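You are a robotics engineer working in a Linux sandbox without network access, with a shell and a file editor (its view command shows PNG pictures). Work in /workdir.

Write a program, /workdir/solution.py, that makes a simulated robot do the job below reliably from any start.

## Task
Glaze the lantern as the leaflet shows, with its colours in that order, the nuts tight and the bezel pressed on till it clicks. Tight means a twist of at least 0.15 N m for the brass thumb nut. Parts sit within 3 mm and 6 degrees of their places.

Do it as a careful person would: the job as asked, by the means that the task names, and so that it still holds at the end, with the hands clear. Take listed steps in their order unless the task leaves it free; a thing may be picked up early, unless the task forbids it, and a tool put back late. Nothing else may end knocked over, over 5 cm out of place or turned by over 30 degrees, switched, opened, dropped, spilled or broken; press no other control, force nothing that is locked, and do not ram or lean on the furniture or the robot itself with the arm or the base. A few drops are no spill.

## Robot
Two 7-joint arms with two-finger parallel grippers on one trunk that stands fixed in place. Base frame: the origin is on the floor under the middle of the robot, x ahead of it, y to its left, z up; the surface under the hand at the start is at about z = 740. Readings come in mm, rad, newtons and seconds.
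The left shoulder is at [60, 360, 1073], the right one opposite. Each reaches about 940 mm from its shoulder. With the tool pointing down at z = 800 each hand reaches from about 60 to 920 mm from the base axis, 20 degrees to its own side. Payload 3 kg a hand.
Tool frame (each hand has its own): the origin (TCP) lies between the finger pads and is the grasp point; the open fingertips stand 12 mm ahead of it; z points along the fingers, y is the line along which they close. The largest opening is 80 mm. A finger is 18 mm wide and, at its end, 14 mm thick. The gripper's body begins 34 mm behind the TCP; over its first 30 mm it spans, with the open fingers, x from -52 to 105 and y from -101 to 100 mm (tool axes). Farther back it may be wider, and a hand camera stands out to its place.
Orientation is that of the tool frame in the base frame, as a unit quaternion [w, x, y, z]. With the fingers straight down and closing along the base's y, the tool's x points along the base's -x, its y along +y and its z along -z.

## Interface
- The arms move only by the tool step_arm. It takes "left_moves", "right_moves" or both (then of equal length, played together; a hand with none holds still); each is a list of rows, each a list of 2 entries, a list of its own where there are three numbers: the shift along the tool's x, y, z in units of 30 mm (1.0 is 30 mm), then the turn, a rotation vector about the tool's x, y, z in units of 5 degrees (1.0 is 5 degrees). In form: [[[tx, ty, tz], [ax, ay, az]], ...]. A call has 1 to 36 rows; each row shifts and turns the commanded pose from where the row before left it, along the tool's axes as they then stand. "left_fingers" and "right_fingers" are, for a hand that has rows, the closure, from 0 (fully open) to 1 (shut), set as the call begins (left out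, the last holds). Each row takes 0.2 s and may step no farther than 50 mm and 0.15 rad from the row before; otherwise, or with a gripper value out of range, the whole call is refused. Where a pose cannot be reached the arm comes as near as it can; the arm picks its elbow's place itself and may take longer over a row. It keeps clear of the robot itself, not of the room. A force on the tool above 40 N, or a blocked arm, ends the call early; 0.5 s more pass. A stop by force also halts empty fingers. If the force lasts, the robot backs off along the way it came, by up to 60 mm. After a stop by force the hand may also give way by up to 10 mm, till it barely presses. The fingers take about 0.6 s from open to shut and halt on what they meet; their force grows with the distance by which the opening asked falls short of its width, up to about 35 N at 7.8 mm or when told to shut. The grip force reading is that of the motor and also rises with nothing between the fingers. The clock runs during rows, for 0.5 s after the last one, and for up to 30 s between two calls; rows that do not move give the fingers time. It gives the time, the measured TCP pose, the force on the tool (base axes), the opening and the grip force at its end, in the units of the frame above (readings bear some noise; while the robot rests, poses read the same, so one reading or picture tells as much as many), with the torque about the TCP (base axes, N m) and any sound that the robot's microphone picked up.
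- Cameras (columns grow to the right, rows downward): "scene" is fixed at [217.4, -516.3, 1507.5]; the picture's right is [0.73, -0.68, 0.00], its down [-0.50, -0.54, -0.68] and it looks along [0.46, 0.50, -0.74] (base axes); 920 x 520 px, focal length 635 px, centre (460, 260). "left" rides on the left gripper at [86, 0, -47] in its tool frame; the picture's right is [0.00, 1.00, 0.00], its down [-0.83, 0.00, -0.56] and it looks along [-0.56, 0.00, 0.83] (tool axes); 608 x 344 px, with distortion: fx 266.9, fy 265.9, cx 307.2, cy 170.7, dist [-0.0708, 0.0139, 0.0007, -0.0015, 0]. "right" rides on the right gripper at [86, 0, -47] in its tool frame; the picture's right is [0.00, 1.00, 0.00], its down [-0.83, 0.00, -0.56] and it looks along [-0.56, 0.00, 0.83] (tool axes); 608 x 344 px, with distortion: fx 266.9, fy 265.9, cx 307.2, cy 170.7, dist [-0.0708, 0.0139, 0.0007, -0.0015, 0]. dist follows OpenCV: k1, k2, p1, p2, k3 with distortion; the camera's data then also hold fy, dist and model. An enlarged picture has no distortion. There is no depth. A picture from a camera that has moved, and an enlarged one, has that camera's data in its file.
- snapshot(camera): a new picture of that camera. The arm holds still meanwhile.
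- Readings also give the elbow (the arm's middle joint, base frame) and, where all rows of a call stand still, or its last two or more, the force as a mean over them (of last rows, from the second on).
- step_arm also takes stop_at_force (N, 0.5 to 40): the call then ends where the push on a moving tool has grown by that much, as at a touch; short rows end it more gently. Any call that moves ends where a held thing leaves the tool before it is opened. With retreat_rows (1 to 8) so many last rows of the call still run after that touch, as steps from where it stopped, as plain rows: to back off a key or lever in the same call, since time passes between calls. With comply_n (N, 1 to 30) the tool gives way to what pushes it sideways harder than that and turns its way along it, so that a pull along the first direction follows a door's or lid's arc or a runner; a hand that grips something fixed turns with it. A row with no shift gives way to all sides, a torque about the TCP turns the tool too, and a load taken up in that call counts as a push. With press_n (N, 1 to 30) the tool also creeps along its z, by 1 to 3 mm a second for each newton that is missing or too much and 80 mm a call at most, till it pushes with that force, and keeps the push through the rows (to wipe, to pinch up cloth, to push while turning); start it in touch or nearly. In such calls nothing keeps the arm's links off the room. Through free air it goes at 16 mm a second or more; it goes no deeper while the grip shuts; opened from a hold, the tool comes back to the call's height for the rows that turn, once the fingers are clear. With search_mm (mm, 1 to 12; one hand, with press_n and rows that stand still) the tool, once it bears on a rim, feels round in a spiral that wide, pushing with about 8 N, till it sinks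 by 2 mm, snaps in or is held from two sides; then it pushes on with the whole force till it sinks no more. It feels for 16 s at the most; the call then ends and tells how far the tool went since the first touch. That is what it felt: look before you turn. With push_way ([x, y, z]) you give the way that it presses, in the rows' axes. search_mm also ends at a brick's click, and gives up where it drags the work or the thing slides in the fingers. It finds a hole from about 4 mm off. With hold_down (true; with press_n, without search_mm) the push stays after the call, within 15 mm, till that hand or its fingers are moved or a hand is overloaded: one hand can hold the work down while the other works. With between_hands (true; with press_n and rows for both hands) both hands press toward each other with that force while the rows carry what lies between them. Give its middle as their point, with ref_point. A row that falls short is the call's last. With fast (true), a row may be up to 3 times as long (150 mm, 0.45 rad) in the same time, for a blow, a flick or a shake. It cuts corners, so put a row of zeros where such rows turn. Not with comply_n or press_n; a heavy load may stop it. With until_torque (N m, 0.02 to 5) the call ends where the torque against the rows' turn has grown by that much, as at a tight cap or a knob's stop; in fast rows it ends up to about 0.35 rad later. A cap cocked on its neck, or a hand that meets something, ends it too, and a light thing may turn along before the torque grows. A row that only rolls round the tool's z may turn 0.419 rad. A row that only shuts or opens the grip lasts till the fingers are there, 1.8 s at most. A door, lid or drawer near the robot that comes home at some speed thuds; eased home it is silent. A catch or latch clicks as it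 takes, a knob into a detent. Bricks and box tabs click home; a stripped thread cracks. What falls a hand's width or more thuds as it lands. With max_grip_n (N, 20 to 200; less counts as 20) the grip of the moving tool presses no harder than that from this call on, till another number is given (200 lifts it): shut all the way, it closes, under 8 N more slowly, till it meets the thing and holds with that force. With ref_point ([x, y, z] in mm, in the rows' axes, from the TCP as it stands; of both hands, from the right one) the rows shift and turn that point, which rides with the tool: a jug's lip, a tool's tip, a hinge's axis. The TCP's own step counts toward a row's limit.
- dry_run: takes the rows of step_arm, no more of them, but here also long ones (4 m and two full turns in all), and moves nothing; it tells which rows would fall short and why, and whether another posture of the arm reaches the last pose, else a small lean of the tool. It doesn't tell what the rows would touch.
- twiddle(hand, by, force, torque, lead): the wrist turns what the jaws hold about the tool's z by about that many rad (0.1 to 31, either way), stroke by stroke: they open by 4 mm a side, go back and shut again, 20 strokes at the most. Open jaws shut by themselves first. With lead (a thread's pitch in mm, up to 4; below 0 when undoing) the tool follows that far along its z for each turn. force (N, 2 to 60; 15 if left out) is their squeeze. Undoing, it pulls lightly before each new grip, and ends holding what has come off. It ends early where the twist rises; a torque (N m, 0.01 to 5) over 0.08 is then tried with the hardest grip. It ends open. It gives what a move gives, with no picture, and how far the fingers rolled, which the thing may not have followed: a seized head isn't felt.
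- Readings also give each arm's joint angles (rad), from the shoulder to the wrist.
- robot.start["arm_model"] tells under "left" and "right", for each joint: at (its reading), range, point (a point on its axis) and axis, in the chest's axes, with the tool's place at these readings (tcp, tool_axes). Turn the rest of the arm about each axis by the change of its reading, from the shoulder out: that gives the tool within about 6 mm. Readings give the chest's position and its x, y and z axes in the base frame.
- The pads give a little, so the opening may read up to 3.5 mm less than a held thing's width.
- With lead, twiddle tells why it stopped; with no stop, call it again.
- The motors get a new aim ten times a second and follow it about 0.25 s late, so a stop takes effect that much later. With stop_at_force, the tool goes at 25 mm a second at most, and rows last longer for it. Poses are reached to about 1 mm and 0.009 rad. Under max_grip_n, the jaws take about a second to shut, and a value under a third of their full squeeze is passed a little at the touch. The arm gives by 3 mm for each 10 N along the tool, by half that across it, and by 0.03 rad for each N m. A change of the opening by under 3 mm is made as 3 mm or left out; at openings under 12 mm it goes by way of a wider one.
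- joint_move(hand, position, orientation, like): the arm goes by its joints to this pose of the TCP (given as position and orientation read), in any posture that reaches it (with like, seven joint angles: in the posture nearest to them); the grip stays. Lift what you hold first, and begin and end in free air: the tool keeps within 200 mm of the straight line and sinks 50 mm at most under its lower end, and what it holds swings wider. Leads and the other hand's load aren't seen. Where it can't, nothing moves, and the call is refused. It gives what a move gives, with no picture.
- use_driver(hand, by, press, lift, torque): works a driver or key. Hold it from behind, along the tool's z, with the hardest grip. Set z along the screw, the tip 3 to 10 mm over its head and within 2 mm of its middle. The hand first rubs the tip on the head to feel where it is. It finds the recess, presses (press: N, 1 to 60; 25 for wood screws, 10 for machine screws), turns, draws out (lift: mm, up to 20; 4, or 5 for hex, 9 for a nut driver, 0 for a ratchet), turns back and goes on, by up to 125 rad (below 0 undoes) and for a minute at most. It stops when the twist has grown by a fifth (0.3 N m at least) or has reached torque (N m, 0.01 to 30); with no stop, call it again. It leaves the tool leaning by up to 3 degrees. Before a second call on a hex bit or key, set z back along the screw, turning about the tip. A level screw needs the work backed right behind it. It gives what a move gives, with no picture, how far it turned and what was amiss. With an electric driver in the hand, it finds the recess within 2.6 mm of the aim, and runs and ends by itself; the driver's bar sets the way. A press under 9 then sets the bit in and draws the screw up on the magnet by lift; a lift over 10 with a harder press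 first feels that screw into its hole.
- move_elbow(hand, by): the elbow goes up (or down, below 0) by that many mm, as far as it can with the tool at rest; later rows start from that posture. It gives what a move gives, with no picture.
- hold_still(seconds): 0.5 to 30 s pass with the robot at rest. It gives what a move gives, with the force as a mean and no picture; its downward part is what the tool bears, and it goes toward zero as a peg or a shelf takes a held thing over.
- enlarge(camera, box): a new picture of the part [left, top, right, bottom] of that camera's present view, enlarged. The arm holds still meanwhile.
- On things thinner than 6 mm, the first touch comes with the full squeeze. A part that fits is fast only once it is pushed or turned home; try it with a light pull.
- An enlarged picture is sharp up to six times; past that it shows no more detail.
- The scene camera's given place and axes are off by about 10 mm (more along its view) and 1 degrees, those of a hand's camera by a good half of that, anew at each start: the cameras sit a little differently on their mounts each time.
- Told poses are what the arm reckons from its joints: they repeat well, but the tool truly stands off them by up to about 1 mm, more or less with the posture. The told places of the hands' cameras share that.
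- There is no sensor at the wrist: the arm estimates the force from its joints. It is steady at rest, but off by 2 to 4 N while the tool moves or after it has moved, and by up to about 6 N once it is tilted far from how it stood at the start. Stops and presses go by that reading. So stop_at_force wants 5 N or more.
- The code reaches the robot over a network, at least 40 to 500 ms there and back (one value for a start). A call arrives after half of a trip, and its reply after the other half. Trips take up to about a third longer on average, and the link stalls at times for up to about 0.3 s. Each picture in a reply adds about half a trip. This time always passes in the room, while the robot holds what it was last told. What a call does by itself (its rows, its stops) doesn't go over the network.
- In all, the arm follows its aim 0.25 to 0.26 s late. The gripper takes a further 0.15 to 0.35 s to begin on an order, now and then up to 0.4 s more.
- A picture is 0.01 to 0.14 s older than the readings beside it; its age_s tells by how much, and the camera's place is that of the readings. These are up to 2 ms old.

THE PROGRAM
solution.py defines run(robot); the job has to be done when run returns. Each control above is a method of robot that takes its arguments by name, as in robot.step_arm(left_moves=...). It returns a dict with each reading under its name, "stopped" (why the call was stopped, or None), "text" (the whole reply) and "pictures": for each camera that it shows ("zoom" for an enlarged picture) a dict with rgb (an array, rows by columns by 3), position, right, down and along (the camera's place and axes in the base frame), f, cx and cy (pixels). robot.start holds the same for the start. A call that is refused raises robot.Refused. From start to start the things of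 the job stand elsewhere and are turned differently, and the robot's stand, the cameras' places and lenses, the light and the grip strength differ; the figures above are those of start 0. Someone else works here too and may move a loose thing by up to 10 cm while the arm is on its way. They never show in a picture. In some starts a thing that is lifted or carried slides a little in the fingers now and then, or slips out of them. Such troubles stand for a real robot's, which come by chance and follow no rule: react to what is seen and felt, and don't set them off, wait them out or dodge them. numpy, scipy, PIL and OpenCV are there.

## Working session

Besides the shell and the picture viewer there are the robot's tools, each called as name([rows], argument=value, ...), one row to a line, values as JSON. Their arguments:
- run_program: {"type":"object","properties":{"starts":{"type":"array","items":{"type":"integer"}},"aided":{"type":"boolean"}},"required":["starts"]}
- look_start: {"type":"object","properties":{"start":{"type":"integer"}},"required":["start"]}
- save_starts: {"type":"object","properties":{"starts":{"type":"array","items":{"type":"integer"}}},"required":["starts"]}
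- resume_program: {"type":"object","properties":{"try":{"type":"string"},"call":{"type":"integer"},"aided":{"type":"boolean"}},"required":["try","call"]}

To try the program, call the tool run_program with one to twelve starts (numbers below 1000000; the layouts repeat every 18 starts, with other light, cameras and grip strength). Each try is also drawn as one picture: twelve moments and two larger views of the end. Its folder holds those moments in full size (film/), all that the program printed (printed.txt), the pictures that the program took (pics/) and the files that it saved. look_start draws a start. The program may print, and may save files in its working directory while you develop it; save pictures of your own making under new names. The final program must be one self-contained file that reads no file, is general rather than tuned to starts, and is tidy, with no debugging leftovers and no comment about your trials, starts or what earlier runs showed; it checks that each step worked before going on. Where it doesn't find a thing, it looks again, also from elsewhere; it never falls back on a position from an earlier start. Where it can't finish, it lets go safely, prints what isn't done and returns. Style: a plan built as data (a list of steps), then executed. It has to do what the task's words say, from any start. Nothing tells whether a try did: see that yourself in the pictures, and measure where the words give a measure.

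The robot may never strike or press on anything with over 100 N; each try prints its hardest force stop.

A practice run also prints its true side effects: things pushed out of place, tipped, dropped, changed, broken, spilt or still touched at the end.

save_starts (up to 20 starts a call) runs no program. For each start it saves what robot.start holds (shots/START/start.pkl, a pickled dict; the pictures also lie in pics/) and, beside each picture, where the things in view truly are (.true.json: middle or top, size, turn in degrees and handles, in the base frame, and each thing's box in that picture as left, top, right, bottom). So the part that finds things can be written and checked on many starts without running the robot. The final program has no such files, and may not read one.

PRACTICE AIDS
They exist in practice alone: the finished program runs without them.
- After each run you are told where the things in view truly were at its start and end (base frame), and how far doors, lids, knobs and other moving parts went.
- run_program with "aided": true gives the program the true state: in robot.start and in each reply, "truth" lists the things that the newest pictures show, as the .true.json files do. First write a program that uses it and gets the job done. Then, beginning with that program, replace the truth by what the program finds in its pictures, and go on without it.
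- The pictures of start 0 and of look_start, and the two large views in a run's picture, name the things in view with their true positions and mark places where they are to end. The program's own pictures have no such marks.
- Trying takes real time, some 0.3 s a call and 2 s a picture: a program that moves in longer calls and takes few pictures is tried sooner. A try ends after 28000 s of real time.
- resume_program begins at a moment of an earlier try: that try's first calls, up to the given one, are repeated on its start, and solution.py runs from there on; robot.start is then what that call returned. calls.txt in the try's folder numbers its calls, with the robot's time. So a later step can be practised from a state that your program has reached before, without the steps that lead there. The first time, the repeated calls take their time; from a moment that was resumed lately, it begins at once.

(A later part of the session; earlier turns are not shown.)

```bash
cd /workdir; ls; ls dev; cat dev/s1_geom.py
```

```text
dev
pics
runs
shots
solution.py
start0
ba0.py
base.py
core0.py
dbg.py
e1.py
e10.py
e2.py
e3.py
e4.py
e5.py
e6.py
e7.py
e8.py
e9.py
ids.py
kin.py
layout.py
lg.sh
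m1.py
m2.py
meas.py
mont.py
ortho.py
p1.py
s1_geom.py
s2_kit.py
s4_arm.py
s5_grasp.py
import itertools
from dataclasses import dataclass, field

import cv2
import numpy as np
from scipy.ndimage import map_coordinates
from scipy.spatial import ConvexHull
from scipy.spatial.transform import Rotation


class Trouble(Exception):
    """A step could not be done."""


# ---------------------------------------------------------------- geometry
# A pose is a 4 x 4 matrix. Lengths are in mm, angles in degrees.

def pose(place=(0, 0, 0), turn=(0, 0, 0)):
    result = np.eye(4)
    result[:3, :3] = Rotation.from_rotvec(turn, degrees=True).as_matrix()
    result[:3, 3] = place
    return result


def spin(angle):
    return pose(turn=(0, 0, angle))


def shifted(frame, by):
    return pose(by) @ frame


def raised(frame, by):
    return shifted(frame, (0, 0, by))


def inverse(frame):
    return np.linalg.inv(frame)


def carry(frame, points):
    return np.asarray(points) @ frame[:3, :3].T + frame[:3, 3]


def turn_of(frame):
    return Rotation.from_matrix(frame[:3, :3]).as_rotvec(degrees=True)


def heading(frame):
    """The turn about the vertical, read from the y axis."""
    return np.degrees(np.arctan2(-frame[0, 1], frame[1, 1]))


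def wrap(angle, period=360):
    return (angle + period / 2) % period - period / 2


def distance(a, b):
    return np.linalg.norm(a[:3, 3] - b[:3, 3])


def attitude(yaw, tilt=0, place=(0, 0, 0)):
    """A tool pose with the fingers down, then tilted toward the direction yaw."""
    return pose(place, (0, 0, yaw)) @ pose(turn=(0, 180 - tilt, 0))


def polar(radius, angle, z=0):
    return np.array([radius * np.cos(np.radians(angle)), radius * np.sin(np.radians(angle)), z])


def ring(radius, z, corners=36, first=0):
    return np.array([polar(radius, first + 360 * i / corners, z) for i in range(corners)])


def lathe(*profile, corners=36, first=0):
    return np.vstack([ring(radius, z, corners, first) for radius, z in profile])


def block(xs, ys, zs):
    return np.array(list(itertools.product(xs, ys, zs)), float)
```

```bash
cd /workdir; cat dev/s2_kit.py; cat dev/s4_arm.py
```

```text
# ---------------------------------------------------------------- the kit
# Each thing has its origin in the middle of its underside, z up.

POST_RING, FACE_RING = 70.0, 60.6
FLOOR, CUP_RIM, POST_TOP, STUD_TIP = 14.0, 23.0, 116.0, 126.5
PANE_TOP, ROOF_TOP = FLOOR + 70, POST_TOP + 3
STUDS, PLAIN_POSTS = (30, 150, 270), (90, 210, 330)


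@dataclass
class Hold:
    """One way to hold a thing: the fingertips reach down to tip, or at least to highest."""
    width: float
    tip: float
    highest: float
    yaws: tuple = (0,)
    shifts: tuple = (0,)
    drop: float = 6
    play: float = 9


@dataclass
class Kind:
    name: str
    solids: list
    columns: list
    tint: tuple
    holds: list = ()
    rims: list = ()
    symmetry: float = 15
    rests: float = 0


def column(radius, top, start=(0, 0), end=None):
    """An upright obstacle: all within radius of a stretch on the ground, up to top."""
    return [*start[:2], *(start if end is None else end)[:2], radius, top]


def plate(name, height, tint):
    holds = [Hold(3, height - 14, height - 11, (90,), (0, -6, 6, -12, 12, -18, 18), 25),
             Hold(60, height - 9, height - 7, (0,), drop=62, play=6)]
    return Kind(name, [block((-1.5, 1.5), (-30, 30), (0, height))], [column(2, height, (0, -29), (0, 29))],
                tint, holds, symmetry=180)


def frame_kind():
    solids = [lathe((89.3, 0), (89.3, 7), corners=6, first=30), lathe((84, 0), (84, FLOOR), corners=6, first=30)]
    columns = [column(89, FLOOR)]
    for angle in STUDS + PLAIN_POSTS:
        foot = polar(POST_RING, angle)
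        solids.append(lathe((4.5, FLOOR), (4.5, POST_TOP), corners=12) + foot)
        for side in (120, -120):
            groove = np.vstack([block((0, 10.4), (-3.4, 3.4), (FLOOR,)), block((0, 10.4), (-4.25, 4.25), (POST_TOP,))])
            solids.append(carry(pose(foot, (0, 0, angle + side)), groove))
            columns.append(column(5, POST_TOP, foot, foot + polar(6.5, angle + side)))
        if angle in STUDS:
            solids.append(lathe((3, POST_TOP), (3, STUD_TIP - 1), (2.1, STUD_TIP), corners=12) + foot)
            columns.append(column(3, STUD_TIP, foot))
    return Kind("frame", solids, columns, BRASS, symmetry=120)


BRASS, RED, WHITE, MINT, DARK = (1, 0, -1), (1, -1, 0), (0, 0, 1), (-1, 1, 0), (-.33, -.33, -.33)
KINDS = {kind.name: kind for kind in [
    frame_kind(),
    Kind("candle", [lathe((18, 0), (18, 74), (16.5, 75.5))], [column(18, 76), column(4, 91)], WHITE,
         [Hold(36, 60, 64)]),
    Kind("chimney", [lathe((25.5, 0), (25.5, 94.5))], [column(25.5, 95)], MINT, [Hold(51, 79, 83)]),
    plate("orange pane", 70, RED),
    plate("green pane", 70, (-.5, 1, -.5)),
    plate("blue pane", 70, (-1, 0, 1)),
    plate("frieze", 30, WHITE),
    Kind("roof", [lathe((87.4, 0), (87.4, 3), corners=6, first=30), lathe((56, 3), (31, 21), corners=6, first=30),
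                  lathe((25.5, 20), (25.5, 38))],
         [column(87, 3), column(55, 7), column(49, 11), column(43, 16), column(36, 21), column(25.5, 38)], MINT,
         [Hold(51, 25, 30, tuple(range(0, 120, 15)), drop=2)], symmetry=120),
    Kind("nut", [lathe((11, 0), (11, 14), (9.5, 16))], [column(11, 16)], BRASS, [Hold(22, 5, 10, drop=0, play=6)]),
    Kind("roundel", [lathe((22.5, 0), (22.5, 4.3))], [column(22.5, 4.5)], RED, [Hold(45, .5, 2, drop=8)], rests=18),
    Kind("bezel", [lathe((29.6, 0), (29.6, 19.3))], [column(29.6, 19.5)], BRASS, [Hold(59, 5, 10, drop=0, play=8)]),
]}


@dataclass(eq=False)
class Thing:
    kind: Kind
    pose: np.ndarray
    fitted: bool = False

    def columns(self):
        own = np.array(self.kind.columns)
        start, end = (carry(self.pose, np.c_[own[:, i:i + 2], own[:, 5]]) for i in (0, 2))
        return np.c_[start[:, :2], end[:, :2], own[:, 4], np.maximum(start[:, 2], end[:, 2])]

    def corners(self):
        return carry(self.pose, np.vstack(self.kind.solids))


# ---------------------------------------------------------------- the arms

FINGERTIP = 12.3
EASY_STRETCH, FULL_STRETCH = 692, 713
ROW_SHIFT, ROW_TURN, ROWS_A_CALL = 45, 8, 36


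def skin(xs, ys, zs, step=5):
    """Points on the faces of a box."""
    axes = [np.linspace(low, high, int(np.ceil(abs(high - low) / step)) + 1) for low, high in (xs, ys, zs)]
    points = block(*axes)
    return points[np.any([np.isin(points[:, i], ends) for i, ends in enumerate((xs, ys, zs))], axis=0)]


def hand_body():
    body = skin((-19, 19), (-101, 101), (-110, -34), 6)
    body[:, 0] *= 1 + (-34 - body[:, 2]) / 110
    return np.vstack([body, skin((-52, -30), (-16, 16), (-81, -45), 8), skin((76, 112), (-12, 12), (-83, -49), 8),
                      lathe((44, -110), (44, -140), (50, -170), corners=24)])


def finger():
    points = skin((-9, 9), (0, 14.5), (-34, FINGERTIP), 4)
    points[:, 1] *= np.interp(points[:, 2], (-22, -5), (1.7, 1))
    return points


HAND_BODY, FINGER = hand_body(), finger()


def hand_points(gap):
    one = FINGER + (0, gap / 2, 0)
    return np.vstack([HAND_BODY, one, one * (1, -1, 1)])


class Arm:
    def __init__(self, robot, side):
        self.robot, self.side = robot, side
        self.outward = 1 if side == "left" else -1
        self.shoulder = np.add(robot.start["arm_model"][side]["point"][0], robot.start["chest position"])
        self.read(robot.start)
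        self.aim = self.pose

    def read(self, reply):
        w, x, y, z = reply[self.side + "_orientation"]
        self.pose = pose(reply[self.side + "_position"], Rotation.from_quat([x, y, z, w]).as_rotvec(degrees=True))
        self.gap = reply[self.side + "_finger_gap"]
        self.force = np.array(reply[self.side + "_wrist_force"])
        self.torque = np.array(reply[self.side + "_wrist_torque"])
        self.reply = reply

    def bearing(self, frame):
        x, y, _ = frame[:3, 3] - self.shoulder
        return np.degrees(np.arctan2(y, x))

    def stretch(self, tool):
        """How far the wrist is from the shoulder at this tool pose."""
        x, y, z = (tool[:3, 3] - self.shoulder) @ tool[:3, :3]
        return np.hypot(np.hypot(x, y) - 88, z - 207)

    def easy_yaw(self, tool):
        return self.bearing(tool) - 45 * self.outward

    def twist(self, tool):
        """How far the last joint is from the middle of its range at this tool pose."""
        return wrap(heading(tool) - self.easy_yaw(tool))

    def strain(self, tool):
        """What a pose costs the arm; infinite where it is out of reach."""
        stretch, twist = self.stretch(tool), abs(self.twist(tool))
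        if stretch > FULL_STRETCH or twist > 150:
            return np.inf
        return .5 * max(0, stretch - EASY_STRETCH) + .015 * twist + .1 * max(0, twist - 120)

    def within_reach(self, tool, stretch=FULL_STRETCH):
        while self.stretch(tool) > stretch:
            tool = shifted(tool, polar(-3, self.bearing(tool)))
        return tool

    def line(self, start, end, step=ROW_SHIFT):
        """Poses along a straight line, with the wrist turning the way round that its last joint allows."""
        yaw0, yaw1 = (self.easy_yaw(tool) + self.twist(tool) for tool in (start, end))
        first = spin(-yaw0) @ pose(turn=turn_of(start))
        lean = turn_of(inverse(first) @ spin(-yaw1) @ end)
        rows = int(np.ceil(max(1e-6, distance(start, end) / step, (np.linalg.norm(lean) + abs(yaw1 - yaw0)) / ROW_TURN)))
        return [pose((1 - t) * start[:3, 3] + t * end[:3, 3], (0, 0, (1 - t) * yaw0 + t * yaw1)) @ first @ pose(turn=t * lean)
                for t in np.arange(1, rows + 1) / rows]

    def route(self, start, end, height):
        """Up to the given height, across and down again."""
        over_start, over_end = (raised(tool, max(0, height - tool[2, 3])) for tool in (start, end))
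        across = [self.within_reach(tool) for tool in self.line(over_start, over_end, ROW_SHIFT - 8)]
        way = [start]
        for tool in [over_start] + across + [end]:
            if not np.allclose(tool, way[-1]):
                way += self.line(way[-1], tool)
        return way[1:]

    def rows(self, start, way):
        steps = [inverse(a) @ b for a, b in zip([start] + way, way)]
        return {self.side + "_moves": [[(step[:3, 3] / 30).tolist(), (turn_of(step) / 5).tolist()] for step in steps]}

    def follow(self, way, gap=None, **guards):
        """Runs along the poses and tells whether the hand got to the last one."""
        if gap is not None:
            guards[self.side + "_fingers"] = float(np.clip(1 - gap / 80, 0, 1))
        for first in range(0, len(way), ROWS_A_CALL):
            part = way[first:first + ROWS_A_CALL]
            self.read(self.robot.step_arm(**self.rows(self.aim, part), **guards))
            ended = not self.reply["stopped"] and distance(self.pose, part[-1]) < 6
            self.aim = part[-1] if ended and "press_n" not in guards else self.pose
            if not ended:
                return False
        return True

    def move(self, tool, step=ROW_SHIFT, **options):
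        return self.follow(self.line(self.aim, tool, step), **options)

    def grip(self, gap):
        self.follow([self.aim], gap)

    def travel(self, tool, height, gap=None):
        if not self.follow(self.route(self.aim, tool, height) + [tool], gap):
            raise Trouble(f"the {self.side} arm did not get through")
```

```bash
cd /workdir; cat dev/s5_grasp.py; cat dev/layout.py; cat dev/p1.py; cat dev/dbg.py; cat dev/ids.py | head -30
```

```text
# ---------------------------------------------------------------- choosing a grasp

SIDE_ROOM, HEAD_ROOM = 2.0, 1.5
TILTS = range(-45, 50, 5)


def lift_needed(points, columns):
    """How far the points must rise to be clear of all columns."""
    low, high = points.min(0), points.max(0)
    need = 0.0
    for x0, y0, x1, y1, radius, top in columns:
        room = radius + SIDE_ROOM
        if (top + HEAD_ROOM <= low[2] + need or min(x0, x1) - room > high[0] or max(x0, x1) + room < low[0]
                or min(y0, y1) - room > high[1] or max(y0, y1) + room < low[1]):
            continue
        under = points[points[:, 2] < top + HEAD_ROOM - need]
        along = np.array([x1 - x0, y1 - y0])
        off = under[:, :2] - (x0, y0)
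        off = off - np.clip(off @ along / max(along @ along, 1e-9), 0, 1)[:, None] * along
        over = np.hypot(*off.T) < room
        if over.any():
            need = top + HEAD_ROOM - under[over, 2].min()
    return need


def grasp_pose(hold, yaw, tilt, shift=0):
    """The tool in the axes of the thing. A tilted hand holds with the lower corner of its pads."""
    on_pad = (float(np.clip(tilt / 6, -5, 5)), 0, FINGERTIP)
    return attitude(yaw, tilt, polar(shift, yaw, hold.tip)) @ inverse(pose(on_pad))


@dataclass
class Transfer:
    """How one thing gets from where it stands to its seat."""
    cost: float
    arm: Arm
    thing: Thing
    hold: Hold
    turn: float
    grasp: np.ndarray
    seat: np.ndarray
    drop: float

    def pick_pose(self):
        return self.thing.pose @ spin(self.turn) @ self.grasp


def options(arm, grasp, frame, symmetry, rise, hand, columns, allowed):
    """The cheapest of the equal turns of a thing at which the hand can hold it there: cost, turn and lift."""
    best = (np.inf, 0, 0)
    tools = {turn: frame @ spin(turn) @ grasp for turn in np.arange(0, 360, symmetry)}
    strains = {turn: max(arm.strain(tool), arm.strain(raised(tool, rise))) for turn, tool in tools.items()}
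    for turn in sorted(tools, key=strains.get):
        if strains[turn] >= best[0]:
            break
        lift = lift_needed(carry(tools[turn], hand), columns)
        if lift <= allowed:
            best = min(best, (strains[turn] + 2 * lift, turn, lift))
    return best


def transfers(arms, things, seat, entry, obstacles):
    """All workable ways to bring one of the things to the seat, the best first."""
    found = []
    for thing in things:
        kind, columns = thing.kind, obstacles(thing)
        for arm, hold, tilt in itertools.product(arms, kind.holds, TILTS):
            wide, narrow = hand_points(hold.width + 2 * hold.play), hand_points(hold.width + 8)
            for yaw, shift in itertools.product(hold.yaws, hold.shifts):
                grasp = grasp_pose(hold, yaw, tilt, shift)
                picking, turn, lift = options(arm, grasp, thing.pose, kind.symmetry, 100, wide, columns,
                                              hold.highest - hold.tip)
                if picking == np.inf:
                    continue
                grasp = raised(grasp, lift)
                placing, seat_turn, drop = options(arm, grasp, seat, kind.symmetry, entry + 20, narrow, columns, hold.drop)
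                if placing < np.inf:
                    cost = picking + placing + .25 * abs(tilt) + .2 * abs(shift)
                    found.append(Transfer(cost, arm, thing, hold, turn, grasp, seat @ spin(seat_turn), drop))
    return sorted(found, key=lambda transfer: transfer.cost)


def nominal(F):
    T = [Thing(KINDS['frame'], pose(F), True)]
    for x, cols in ((-165, 'blue orange green'), (-100, 'green blue orange')):
        for y, c in zip((125, 215, 305), cols.split()):
            T.append(Thing(KINDS[c + ' pane'], pose(F + [x, y, 0]))); T.append(Thing(KINDS['frieze'], pose(F + [x, -y, 0])))
    for y in (-55, 0, 55): T.append(Thing(KINDS['nut'], pose(F + [-150, y, 0])))
    for n, p in dict(candle=(-20, 300, 0), chimney=(72, 280, 0), roundel=(-20, 200, 18), bezel=(72, 175, 0), roof=(28, -245, 0)).items():
        T.append(Thing(KINDS[n], pose(F + p)))
    return T
def face(a, z): return pose(polar(FACE_RING, a, z), (0, 0, a))
STEPS = [('candle', pose((0, 0, FLOOR)), 9), ('chimney', pose((0, 0, FLOOR)), 91)] + \
  [(c + ' pane', face(a, FLOOR), 102) for c, a in zip(['orange', 'green', 'blue'] * 2, (180, 240, 300, 0, 60, 120))] + \
  [('frieze', face(a, PANE_TOP), 32) for a in (180, 240, 300, 0, 60, 120)] + [('roof', pose((0, 0, POST_TOP)), 10.5)] + \
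  [('nut', pose(polar(70, a, ROOF_TOP)), 7.5) for a in STUDS] + [('roundel', pose((0, 0, POST_TOP + 35.3)), 3), ('bezel', pose((0, 0, POST_TOP + 24)), 16)]
def obstacles_of(T, F):
    def f(skip):
        C = [t.columns() for t in T if t is not skip] + [[column(2000, F[2])]]
        C.append([column(10, 740 + h, (F[0] + 145 + .45 * h, -900), (F[0] + 145 + .45 * h, 900)) for h in range(30, 280, 30)])
        return np.vstack(C)
    return f
import pickle, time, sys
for f in 's1_geom s2_kit s4_arm s5_grasp layout'.split(): exec(open(f'dev/{f}.py').read())
class Rob: start = pickle.load(open('shots/0/start.pkl', 'rb'))
arms = [Arm(Rob, s) for s in ('left', 'right')]
for off in [(0, 0), (0, 50), (50, 50)]:
    F = np.array([770 + off[0], -100 + off[1], 760.]); T = nominal(F); print('=====', off); t0 = time.time()
    for name, seat, entry in STEPS:
        tr = transfers(arms, [t for t in T if t.kind.name == name and not t.fitted], pose(F) @ seat, entry, obstacles_of(T, F))
        if not tr: print(name, 'NONE'); continue
        b = tr[0]; pk = b.pick_pose(); pl = b.seat @ b.grasp
        tilt = np.degrees(np.arctan2(-b.grasp[2, 0], -b.grasp[2, 2]))
        print(f'{name:12s} {heading(seat):4.0f} {b.arm.side:5s} n={len(tr):3d} cost {b.cost:5.1f} w{b.hold.width:2.0f} tilt {tilt:3.0f} from {(b.thing.pose[:2,3]-F[:2]).round()} yaw {heading(pk):4.0f}->{heading(pl):4.0f} str {b.arm.stretch(pk):.0f} {b.arm.stretch(pl):.0f} drop {b.drop:.1f} g {b.grasp[:3,3].round(1)}')
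        b.thing.pose = b.seat; b.thing.fitted = True
    print('time', time.time() - t0)
import sys, time, pickle
T0 = time.time()
def which(robot): return min(IDS, key=lambda s: np.abs(np.subtract(IDS[s], robot.start['right_position'])).sum())
def log(arm, tag):
    r = arm.reply; k = arm.side
    extra = [l for l in r['text'].split('\n') if not any(l.startswith(w) for w in ('t:', 'left', 'right', 'chest', 'truth', 'stopped'))]
    print(f"{tag:10s} t {r['t']:.0f} w {time.time()-T0:.0f} {k[0]} p {arm.pose[:3,3].round(1)} e {(arm.pose[:3,3]-arm.aim[:3,3]).round(1)} yaw {heading(arm.pose):.1f} F {arm.force} T {arm.torque} gap {arm.gap} g {r[k+'_grasp_force']}", (r['stopped'] or '')[:110], str(extra)[:300] if any(extra) else '', flush=True)
def shot(arm, name, box=(0, 0, 608, 344)):
    r = arm.robot.enlarge(camera=arm.side, box=list(box)); pic = r['pictures']['zoom']
    pic.update(p=arm.pose[:3, 3], R=arm.pose[:3, :3], gap=arm.gap, side=arm.side, box=box, truth=r.get('truth'))
    pickle.dump(pic, open(name + '.pkl', 'wb')); cv2.imwrite(name + '.jpg', pic['rgb'][:, :, ::-1])
    return r.get('truth') or []
def truth_frame(robot):
    t = [t for t in robot.start['truth'] if t['name'] == 'lantern roof'][0]
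    return np.array([t['centre'][0] - 28, t['centre'][1] + 245, 760.])
NAMES = {'candle': 'battery candle', 'chimney': 'glass chimney', 'frieze': 'leaded frieze', 'roof': 'lantern roof', 'roundel': 'red glass roundel'}
def tell(truth, thing, tag, at=None):
    n = NAMES.get(thing.kind.name, thing.kind.name.replace(' ', ' lantern '))
    c = [t for t in truth if t['name'] == n]
    at = thing.pose if at is None else at
    mid = carry(at, [0, 0, {'candle': 45, 'chimney': 47.3, 'frieze': 15, 'roof': 19, 'roundel': 2.1}.get(thing.kind.name, 35)])
    if c:
        t = min(c, key=lambda t: np.linalg.norm(t['centre'] - mid)); d = t['centre'] - mid
        print('   truth', tag, n, d.round(1), {k: v for k, v in t.items() if k not in ('name', 'box', 'centre')}, flush=True); return d
IDS = {0: [568.3, -188.9, 1075.7], 1: [614.4, -175.0, 1103.6], 2: [583.4, -262.9, 1094.9], 3: [558.3, -304.3, 1086.5], 4: [479.6, -189.4, 1081.0], 5: [506.3, -256.4, 1035.5], 6: [501.5, -230.6, 1105.4], 7: [508.4, -182.7, 1068.8], 8: [453.3, -284.4, 1089.6], 9: [485.9, -209.6, 1092.6], 10: [474.4, -273.5, 1086.0], 11: [550.7, -138.0, 1079.4], 12: [574.5, -162.9, 1088.0], 13: [531.7, -153.1, 1095.3], 14: [584.4, -198.9, 1019.0], 15: [560.8, -226.7, 1090.7], 16: [432.4, -320.5, 1117.9], 17: [666.4, -151.2, 1083.6]}
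```

```bash
cd /workdir; cat dev/e9.py; echo ------; cat dev/e10.py; echo ------; cat dev/meas.py; cat dev/lg.sh; cat dev/mont.py
```

```text
def run(robot):
    sys.stdout = open('log.txt', 'w')
    me = which(robot); F = truth_frame(robot); T = nominal(F); obst = obstacles_of(T, F); print('start', me, F)
    arms = [Arm(robot, s) for s in ('left', 'right')]
    def park(a): a.travel(attitude(0, 0, (420, 440 * a.outward, 1050)), 1020)
    park(arms[0]); used = [arms[1]]
    steps = STEPS[14:] if me in (0, 1, 4, 6) else STEPS[:5] + STEPS[8:10] if me % 2 else STEPS[:2] + [STEPS[5], STEPS[6], STEPS[11], STEPS[12]]
    if me in (4, 6): steps = [STEPS[14], STEPS[18], STEPS[19], STEPS[15]]
    if me in (0, 1): steps = [STEPS[14], STEPS[17], STEPS[16]]
    for n, (name, seat, entry) in enumerate(steps):
        tr = transfers(arms, [t for t in T if t.kind.name == name and not t.fitted], pose(F) @ seat, entry, obst)
        if not tr: print(name, 'NONE'); continue
        b = tr[0]; A = b.arm; tag = f'{n}{name.split()[0]}'
        print('=====', name, A.side, 'cost', round(b.cost, 1), 'drop', round(b.drop, 1), 'w', b.hold.width, 'tilt', round(np.degrees(np.arctan2(-b.grasp[2, 0], -b.grasp[2, 2]))), 'from', b.thing.pose[:3, 3])
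        if A is not used[0]: park(used[0]); used[0] = A
        wide = b.hold.width + 2 * b.hold.play
        A.travel(raised(b.pick_pose(), 75), 990, wide); log(A, 'look')
        d = tell(shot(A, tag + '_pre'), b.thing, 'pre')
        if d is not None and np.hypot(*d[:2]) > 3:
            print('MOVED', d); b.thing.pose = shifted(b.thing.pose, (d[0], d[1], 0)); A.travel(raised(b.pick_pose(), 75), 990, wide); shot(A, tag + '_pre2')
        A.move(raised(b.pick_pose(), 20)); A.move(b.pick_pose(), step=5, stop_at_force=8); log(A, 'down')
        A.grip(0); log(A, 'shut')
        held = inverse(A.pose) @ b.thing.pose @ spin(b.turn); held[1, 3] = 0
        A.move(raised(A.aim, 20), step=7); log(A, 'lift')
        seat_tool = b.seat @ inverse(held)
        height = max(900 if name != 'nut' else 930, max(t.columns()[:, 5].max() for t in T) + 15) + b.grasp[2, 3] + 10
        A.travel(raised(seat_tool, entry + 8), max(height, 970)); log(A, 'hover')
        tell(shot(A, tag + '_hover', (130, 0, 478, 344)), b.thing, 'hover', A.pose @ held)
        if A.gap < b.hold.width - 5 or A.gap < 1: print('LOST'); shot(A, tag + '_lost'); A.move(raised(A.aim, 60)); shot(A, tag + '_lost2'); b.thing.fitted = True; continue
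        ok = A.move(raised(seat_tool, max(b.drop, 0) - (3 if b.drop < 1 else 0) - (2 if name in ('roundel', 'bezel') else 0)), step=5, stop_at_force=7); log(A, 'in'); print('   above seat', (A.pose[:3, 3] - seat_tool[:3, 3]).round(1))
        if name == 'bezel':
            shot(A, tag + '_on')
            for f in (10, 20, 30):
                A.move(raised(A.aim, -12), step=1, stop_at_force=f); log(A, 'press'); print('   above seat', (A.pose[:3, 3] - seat_tool[:3, 3]).round(1)); print(A.reply['text'])
        if name == 'nut':
            shot(A, tag + '_on')
            if me == 0:
                for i in range(3):
                    A.read(robot.twiddle(hand=A.side, by=25, force=15, torque=.25, lead=1)); A.aim = A.pose; log(A, 'twiddle'); print(A.reply['text'][-700:]); print('   above seat', (A.pose[:3, 3] - seat_tool[:3, 3]).round(1))
                    if 'twist' in A.reply['text']: break
            else:
                axis = pose(b.seat[:3, 3]); sweep = 150 if me == 1 else 50
                about = lambda a, dz=0: raised(axis @ spin(a) @ inverse(axis) @ A.aim, dz)
                def arc(a, dz, step=8):
                    k = int(np.ceil(abs(a) / step)); return [about(a * i / k, dz * i / k) for i in range(1, k + 1)]
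                for i in range(14 if me == 1 else 12):
                    A.follow(arc(-sweep, -sweep / 360), until_torque=.3); log(A, 'turn'); print('   above seat', (A.pose[:3, 3] - seat_tool[:3, 3]).round(1))
                    if A.reply['stopped']: break
                    A.grip(30); A.follow(arc(sweep, 0, 24), fast=True)
                    if i in (0, 3, 7): shot(A, f'{tag}_s{i}', (200, 150, 408, 344))
                    A.grip(0); log(A, 'grip')
        A.grip(b.hold.width + 8); log(A, 'open')
        A.move(raised(A.aim, 30), step=10); A.move(raised(A.aim, 60))
        b.thing.pose = b.seat; b.thing.fitted = True
        tell(shot(A, tag + '_after'), b.thing, 'after')
    sys.stdout.flush()
------
def run(robot):
    sys.stdout = open('log.txt', 'w')
    st = dict(pickle.load(open('/workdir/shots/0/start.pkl', 'rb'))) if False else None
    if 'arm_model' not in robot.start:
        robot.start['arm_model'] = {s: dict(point=[[60, y, 0]]) for s, y in (('left', 360), ('right', -360))}; robot.start['chest position'] = [0, 0, 1073]
    L, A = arms = [Arm(robot, s) for s in ('left', 'right')]
    log(A, 'begin')
    def raw(arm, rows, **kw): arm.read(robot.step_arm(**{arm.side + '_moves': rows}, **kw)); return arm.pose[:3, 3]
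    Z = [[0, 0, 0], [0, 0, 0]]
    p0 = raw(L, [Z])
    for d in (.02, .05, .1, .2, .4):
        raw(L, [[[d / 30, 0, 0], [0, 0, 0]]] * 36); raw(L, [[[-1, 0, 0], [0, 0, 0]]]); p = raw(L, [[[1, 0, 0], [0, 0, 0]]]); print('tiny', d, 36 * d, (p - p0).round(1), flush=True); p0 = p
    for kw in (dict(), dict(until_torque=.5), dict(fast=True)):
        for i in range(4):
            raw(L, [[[0, 0, .1 / 30], [0, 0, 1.6]]] * 6, **kw); p = raw(L, [[[0, 0, 0], [0, 0, -1.6]]] * 6, **kw)
        print(kw, 'expect -2.4', (p - p0).round(1), flush=True); p0 = p
    # strokes
    A.read(L.reply); A.aim = A.pose; log(A, 'again')
    axis = A.pose[:3, 3].copy(); z0 = axis[2]
    def roll(a, step, **kw):
        k = int(np.ceil(abs(a) / step)); raw(A, [[[0, 0, 0], [0, 0, -a / k / 5]]] * k, **kw); A.aim = A.pose if A.reply['stopped'] else A.aim @ spin(-a)
    sweep = 150
    for i in range(20):
        a = A.pose; roll(-sweep, 8 if i > 11 else 23, until_torque=.45); log(A, f'turn{i}'); b = A.pose
        if A.reply['stopped']: break
        A.grip(28); roll(sweep, 23); A.move(raised(A.aim, -sweep / 360)); A.grip(0); log(A, 'grip')
    for tq in (.45, .8):
        roll(-40, 2, until_torque=tq); log(A, f'more{tq}'); print(A.reply['stopped'])
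    roll(-40, 2); log(A, 'slip')
    A.grip(30); log(A, 'open'); A.move(raised(A.aim, 50)); print([t for t in shot(A, 'after') if 'nut' in t['name'] or 'roof' in t['name']])
    sys.stdout.flush()
------
"""measure shapes: multi-view edge fit with free shape numbers"""
import numpy as np, cv2, pickle, sys
from scipy.spatial.transform import Rotation as Rot
from scipy.spatial import ConvexHull
from scipy.ndimage import map_coordinates
from scipy.optimize import least_squares
def load(f, side=None):
    p = pickle.load(open(f, 'rb')); p['side'] = p.get('side', side); p['name'] = f
    p['img'] = cv2.GaussianBlur(p['rgb'].astype(np.float32), (0, 0), .8); return p
def cam(pic, c):
    C = np.array([pic['right'], pic['down'], pic['along']])
    return pic['position'] + C.T @ c[:3], Rot.from_rotvec(np.radians(c[3:])).as_matrix() @ C
def proj(pic, P, c):
    o, C = cam(pic, c); d = (P - o) @ C.T
    return np.c_[pic['cx'] + pic['f']*d[:,0]/d[:,2], pic['cy'] + pic['f']*d[:,1]/d[:,2]] - .5
def ring(r, z, n=48, a0=0):
    a = np.radians(a0) + np.arange(n)*2*np.pi/n; return np.c_[r*np.cos(a), r*np.sin(a), np.full(n, z)]
def lathe(*prof, n=48, a0=0): return np.vstack([ring(r, z, n, a0) for r, z in prof])
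def box(x, y, z0, z1): return np.array([[a, b, c] for a in (-x, x) for b in (-y, y) for c in (z0, z1)], float)
def rz(d): return Rot.from_euler('z', d, degrees=True).as_matrix()
def hits(o, D, V, tmax):
    E = ConvexHull(V).equations
    a = D @ E[:, :3].T; b = -(E[:, :3] @ o + E[:, 3])
    with np.errstate(all='ignore'): t = b / a
    lo = np.where(a < 0, t, 0).max(1); hi = np.minimum(np.where(a > 0, t, 1e9).min(1), tmax)
    return lo < hi
def marks(pic, c, things, k, span, extra=()):
    """things[k] = dict(solids, rims, w) in world coordinates"""
    T = things[k]; o, C = cam(pic, c); out = []
    items = [('s', i, V) for i, V in enumerate(T.get('solids', []))] + [('r', i, V) for i, (V, w) in enumerate(T.get('rims', []))]
    for kind, i, V in items:
        if ((V - o) @ C[2]).min() < 20: continue
        uv = proj(pic, V, c)
        if uv[:,0].max() < 0 or uv[:,0].min() > 608 or uv[:,1].max() < 0 or uv[:,1].min() > 346: continue
        h = cv2.convexHull(uv.astype(np.float32), returnPoints=False)[:, 0]
        a, b = h, np.roll(h, -1); L = np.linalg.norm(uv[b] - uv[a], axis=1); cum = np.r_[0, np.cumsum(L)]
        s = np.arange(2, cum[-1], 4.); e = np.searchsorted(cum, s) - 1; t = (s - cum[e]) / L[e]
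        a, b = a[e], b[e]; d = (uv[b] - uv[a]) / L[e, None]; n = np.c_[d[:,1], -d[:,0]]
        P = V[a] + t[:, None]*(V[b] - V[a]); q = proj(pic, P, c)
        ok = (q[:,0] > span+3) & (q[:,0] < 604-span) & (q[:,1] > span+3) & (q[:,1] < 342-span)
        qq = q + (2.5*n if kind == 's' else 0) + .5
        D = (np.c_[(qq - [pic['cx'], pic['cy']]) / pic['f'], np.ones(len(q))] @ C) * ((P - o) @ C[2])[:, None]
        for m, U in enumerate(list(things) + list(extra)):
            for j, W in enumerate(U.get('solids', []) + U.get('hide', [])):
                if not ok.any(): break
                if m == k and kind == 's' and j == i: continue
                ok[ok] &= ~hits(o, D[ok], W, 1e9 if m == k and kind == 's' else .99)
        if not ok.any(): continue
        a, b, t, n, q = a[ok], b[ok], t[ok], n[ok], q[ok]
        w = T['w'] if kind == 's' else T['rims'][i][1]
        ss = np.arange(-span-1, span+1.01, .5); X = q[:, None] + ss[None, :, None]*n[:, None]
        prof = np.stack([map_coordinates(pic['img'][..., ch], [X[...,1], X[...,0]], order=1) for ch in range(3)], -1)
        g = prof[:, :-2] - prof[:, 2:]
        g = np.linalg.norm(g, axis=2) if w is None else g @ np.array(w, float)
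        j = (g * np.exp(-.5*(ss[1:-1]/span)**2))[:, 1:-1].argmax(1) + 1; r = np.arange(len(j))
        g0, g1, g2 = g[r, j-1], g[r, j], g[r, j+1]
        good = (g1 > 4) & (g1 >= g0) & (g1 >= g2)
        off = ss[1:-1][j] + .25*(g2 - g0)/np.maximum(2*g1 - g0 - g2, 1e-6)
        out.append(dict(pic=pic, k=k, kind=kind, i=i, a=a[good], b=b[good], t=t[good], n=n[good], uv=(q + off[:, None]*n)[good], q=q, w=np.minimum(g1[good]/15, 1)))
    return out
def hand(pic):
    if 'p' not in pic: return []
    g = pic['gap']/2
    return [dict(solids=[(box(10, 13, -34, 13.5) + [0, s*(g+12), 0]) @ pic['R'].T + pic['p'] for s in (-1, 1)])]
def solve(pics, model, x0, sig, cal, free_cal=(), spans=(10, 6, 4, 3, 2.5, 2.5), show=None):
    names = [n for n in x0 if sig.get(n)]; x = dict(x0); cal = {k: np.array(v, float) for k, v in cal.items()}; cal0 = {k: v.copy() for k, v in cal.items()}
    def unpack(v):
        y = dict(x); y.update(zip(names, v)); c = dict(cal)
        for i, s in enumerate(free_cal): c[s] = v[len(names)+6*i:len(names)+6*i+6]
        return y, c
    v = np.r_[[x[n] for n in names], *[cal[s] for s in free_cal]]; v0 = v.copy()
    sg = np.r_[[sig[n] for n in names], *[[4, 4, 4, 1, 1, 1] for s in free_cal]]
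    for span in spans:
        y, c = unpack(v); things = model(y)
        M = [m for p in pics for k in range(len(things)) if things[k].get('w') is not None or things[k].get('rims') for m in marks(p, c[p['side']], things, k, span, hand(p)) if m['kind'] == 'r' or things[k].get('w') is not None] if False else \
            [m for p in pics for k in range(len(things)) if not things[k].get('skip') for m in marks(p, c[p['side']], things, k, span, hand(p))]
        def res(v):
            y, c = unpack(v); th = model(y); out = []; cams = {}
            for m in M:
                V = th[m['k']]['solids'][m['i']] if m['kind'] == 's' else th[m['k']]['rims'][m['i']][0]
                P = V[m['a']] + m['t'][:, None]*(V[m['b']] - V[m['a']]); pic = m['pic']
                if id(pic) not in cams: cams[id(pic)] = cam(pic, c[pic['side']])
                o, C = cams[id(pic)]; d = (P - o) @ C.T
                out.append((((d[:, :2]/d[:, 2:]*pic['f'] + [pic['cx']-.5, pic['cy']-.5]) - m['uv'])*m['n']).sum(1))
            return np.concatenate(out)
        W = np.concatenate([m['w'] for m in M]); r = res(v)
        J = np.array([(res(v + 1e-3*e) - r)/1e-3 for e in np.eye(len(v))]).T; dv = np.zeros(len(v))
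        for it in range(8):
            w = W / (1 + ((r + J @ dv)/(span/4))**2) / 8
            H = J.T @ (J*w[:, None]) + np.diag(1/sg**2)
            dv = -np.linalg.solve(H, J.T @ (w*r) + (v - v0)/sg**2)
        v = v + dv
    y, c = unpack(v); sd = np.sqrt(np.diag(np.linalg.inv(H)))
    print('n', len(r), 'med', np.median(np.abs(r + J @ dv)).round(2))
    print('  '.join(f'{n}={y[n]:.2f}±{s:.2f}' for n, s in zip(names, sd)))
    for i, s in enumerate(free_cal): print(s, c[s].round(3).tolist(), sd[len(names)+6*i:][:6].round(2))
    if show:
        ims = []
        for p in pics:
            im = p['rgb'][:, :, ::-1].copy()
            for m in M:
                if m['pic'] is p:
                    for q in m['q']: cv2.circle(im, tuple(np.round(q).astype(int)), 0, (255, 0, 255), -1)
            cv2.putText(im, p['name'][-24:], (4, 12), 0, .4, (0, 255, 255)); ims.append(im)
        ims = ims[:12]
        while len(ims) % 3: ims.append(0*ims[0])
        cv2.imwrite(show, np.vstack([np.hstack(ims[i:i+3]) for i in range(0, len(ims), 3)]))
    return y, c
BRASS, BLUE, GREEN, RED, WHITE = (1, 0, -1), (-1, 0, 1), (-.5, 1, -.5), (1, -1, 0), (0, 0, 1)
#!/bin/bash
sed -E "s/ w [0-9]+ / /; s/\{'size': \[[^]]*\], //; s/stopped in row ([0-9]+) \((left|right) hand\)/S\1/; s/: the force on the tool changed by as much.*commanded pose now li?/ force/; s/ +/ /g" $1 | grep -vE "^(left|right|chest|look|lift|t:|\]|gap:|fingers rolled|strokes|stopped:|, |0\.)" | cut -c1-${2:-200}
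import sys
from PIL import Image, ImageDraw
out, cols, files = sys.argv[1], int(sys.argv[2]), sys.argv[3:]
ims = [Image.open(f) for f in files]
w, h = max(i.width for i in ims), max(i.height for i in ims)
W = Image.new('RGB', (w*cols, h*((len(ims)+cols-1)//cols)))
for k, (i, f) in enumerate(zip(ims, files)):
    W.paste(i, (k % cols*w, k//cols*h)); ImageDraw.Draw(W).text((k % cols*w+3, k//cols*h+3), f[-40:], fill=(255, 0, 255))
W.save(out)
```

View /workdir/start0/pics/000_scene.png

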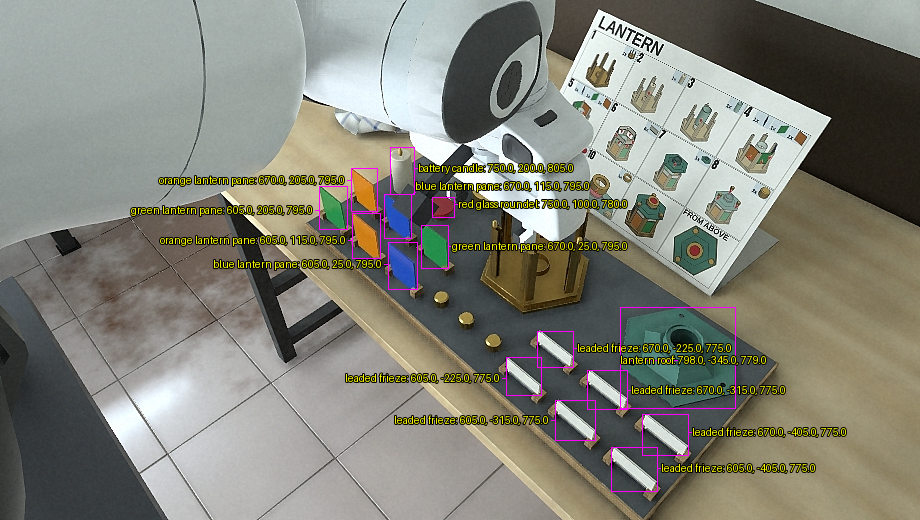

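```bash
cd /workdir; ls runs/011_start0 | head -100 | tr '\n' ' '; ls runs/009_start0; cat runs/012_start0/printed.txt | cut -c1-220 | tail -40
```

```text
0roof_after.jpg 0roof_after.pkl 0roof_hover.jpg 0roof_hover.pkl 0roof_pre.jpg 0roof_pre.pkl 1nut_after.jpg 1nut_after.pkl 1nut_hover.jpg 1nut_hover.pkl 1nut_on.jpg 1nut_on.pkl 1nut_pre.jpg 1nut_pre.pkl 2nut_after.jpg 2nut_after.pkl 2nut_hover.jpg 2nut_hover.pkl 2nut_on.jpg 2nut_on.pkl 2nut_pre.jpg 2nut_pre.pkl calls.txt film film.png log.txt pics printed.txt solution.py box0.pkl
box0.png
box1.pkl
box1.png
box2.pkl
box2.png
box3.pkl
box3.png
calls.txt
film
film.png
left0.pkl
left0.png
left1.pkl
left1.png
left2.pkl
left2.png
left3.pkl
left3.png
left4.pkl
left4.png
left5.pkl
left5.png
leftfingers.pkl
leftfingers.png
pics
printed.txt
right0.pkl
right0.png
right1.pkl
right1.png
right2.pkl
right2.png
right3.pkl
right3.png
right4.pkl
right4.png
right5.pkl
right5.png
right6.pkl
right6.png
rightfingers.pkl
rightfingers.png
solution.py
survey.pkl
survey.png
surveyL.pkl
surveyL.png
surveyR.pkl
surveyR.png
```

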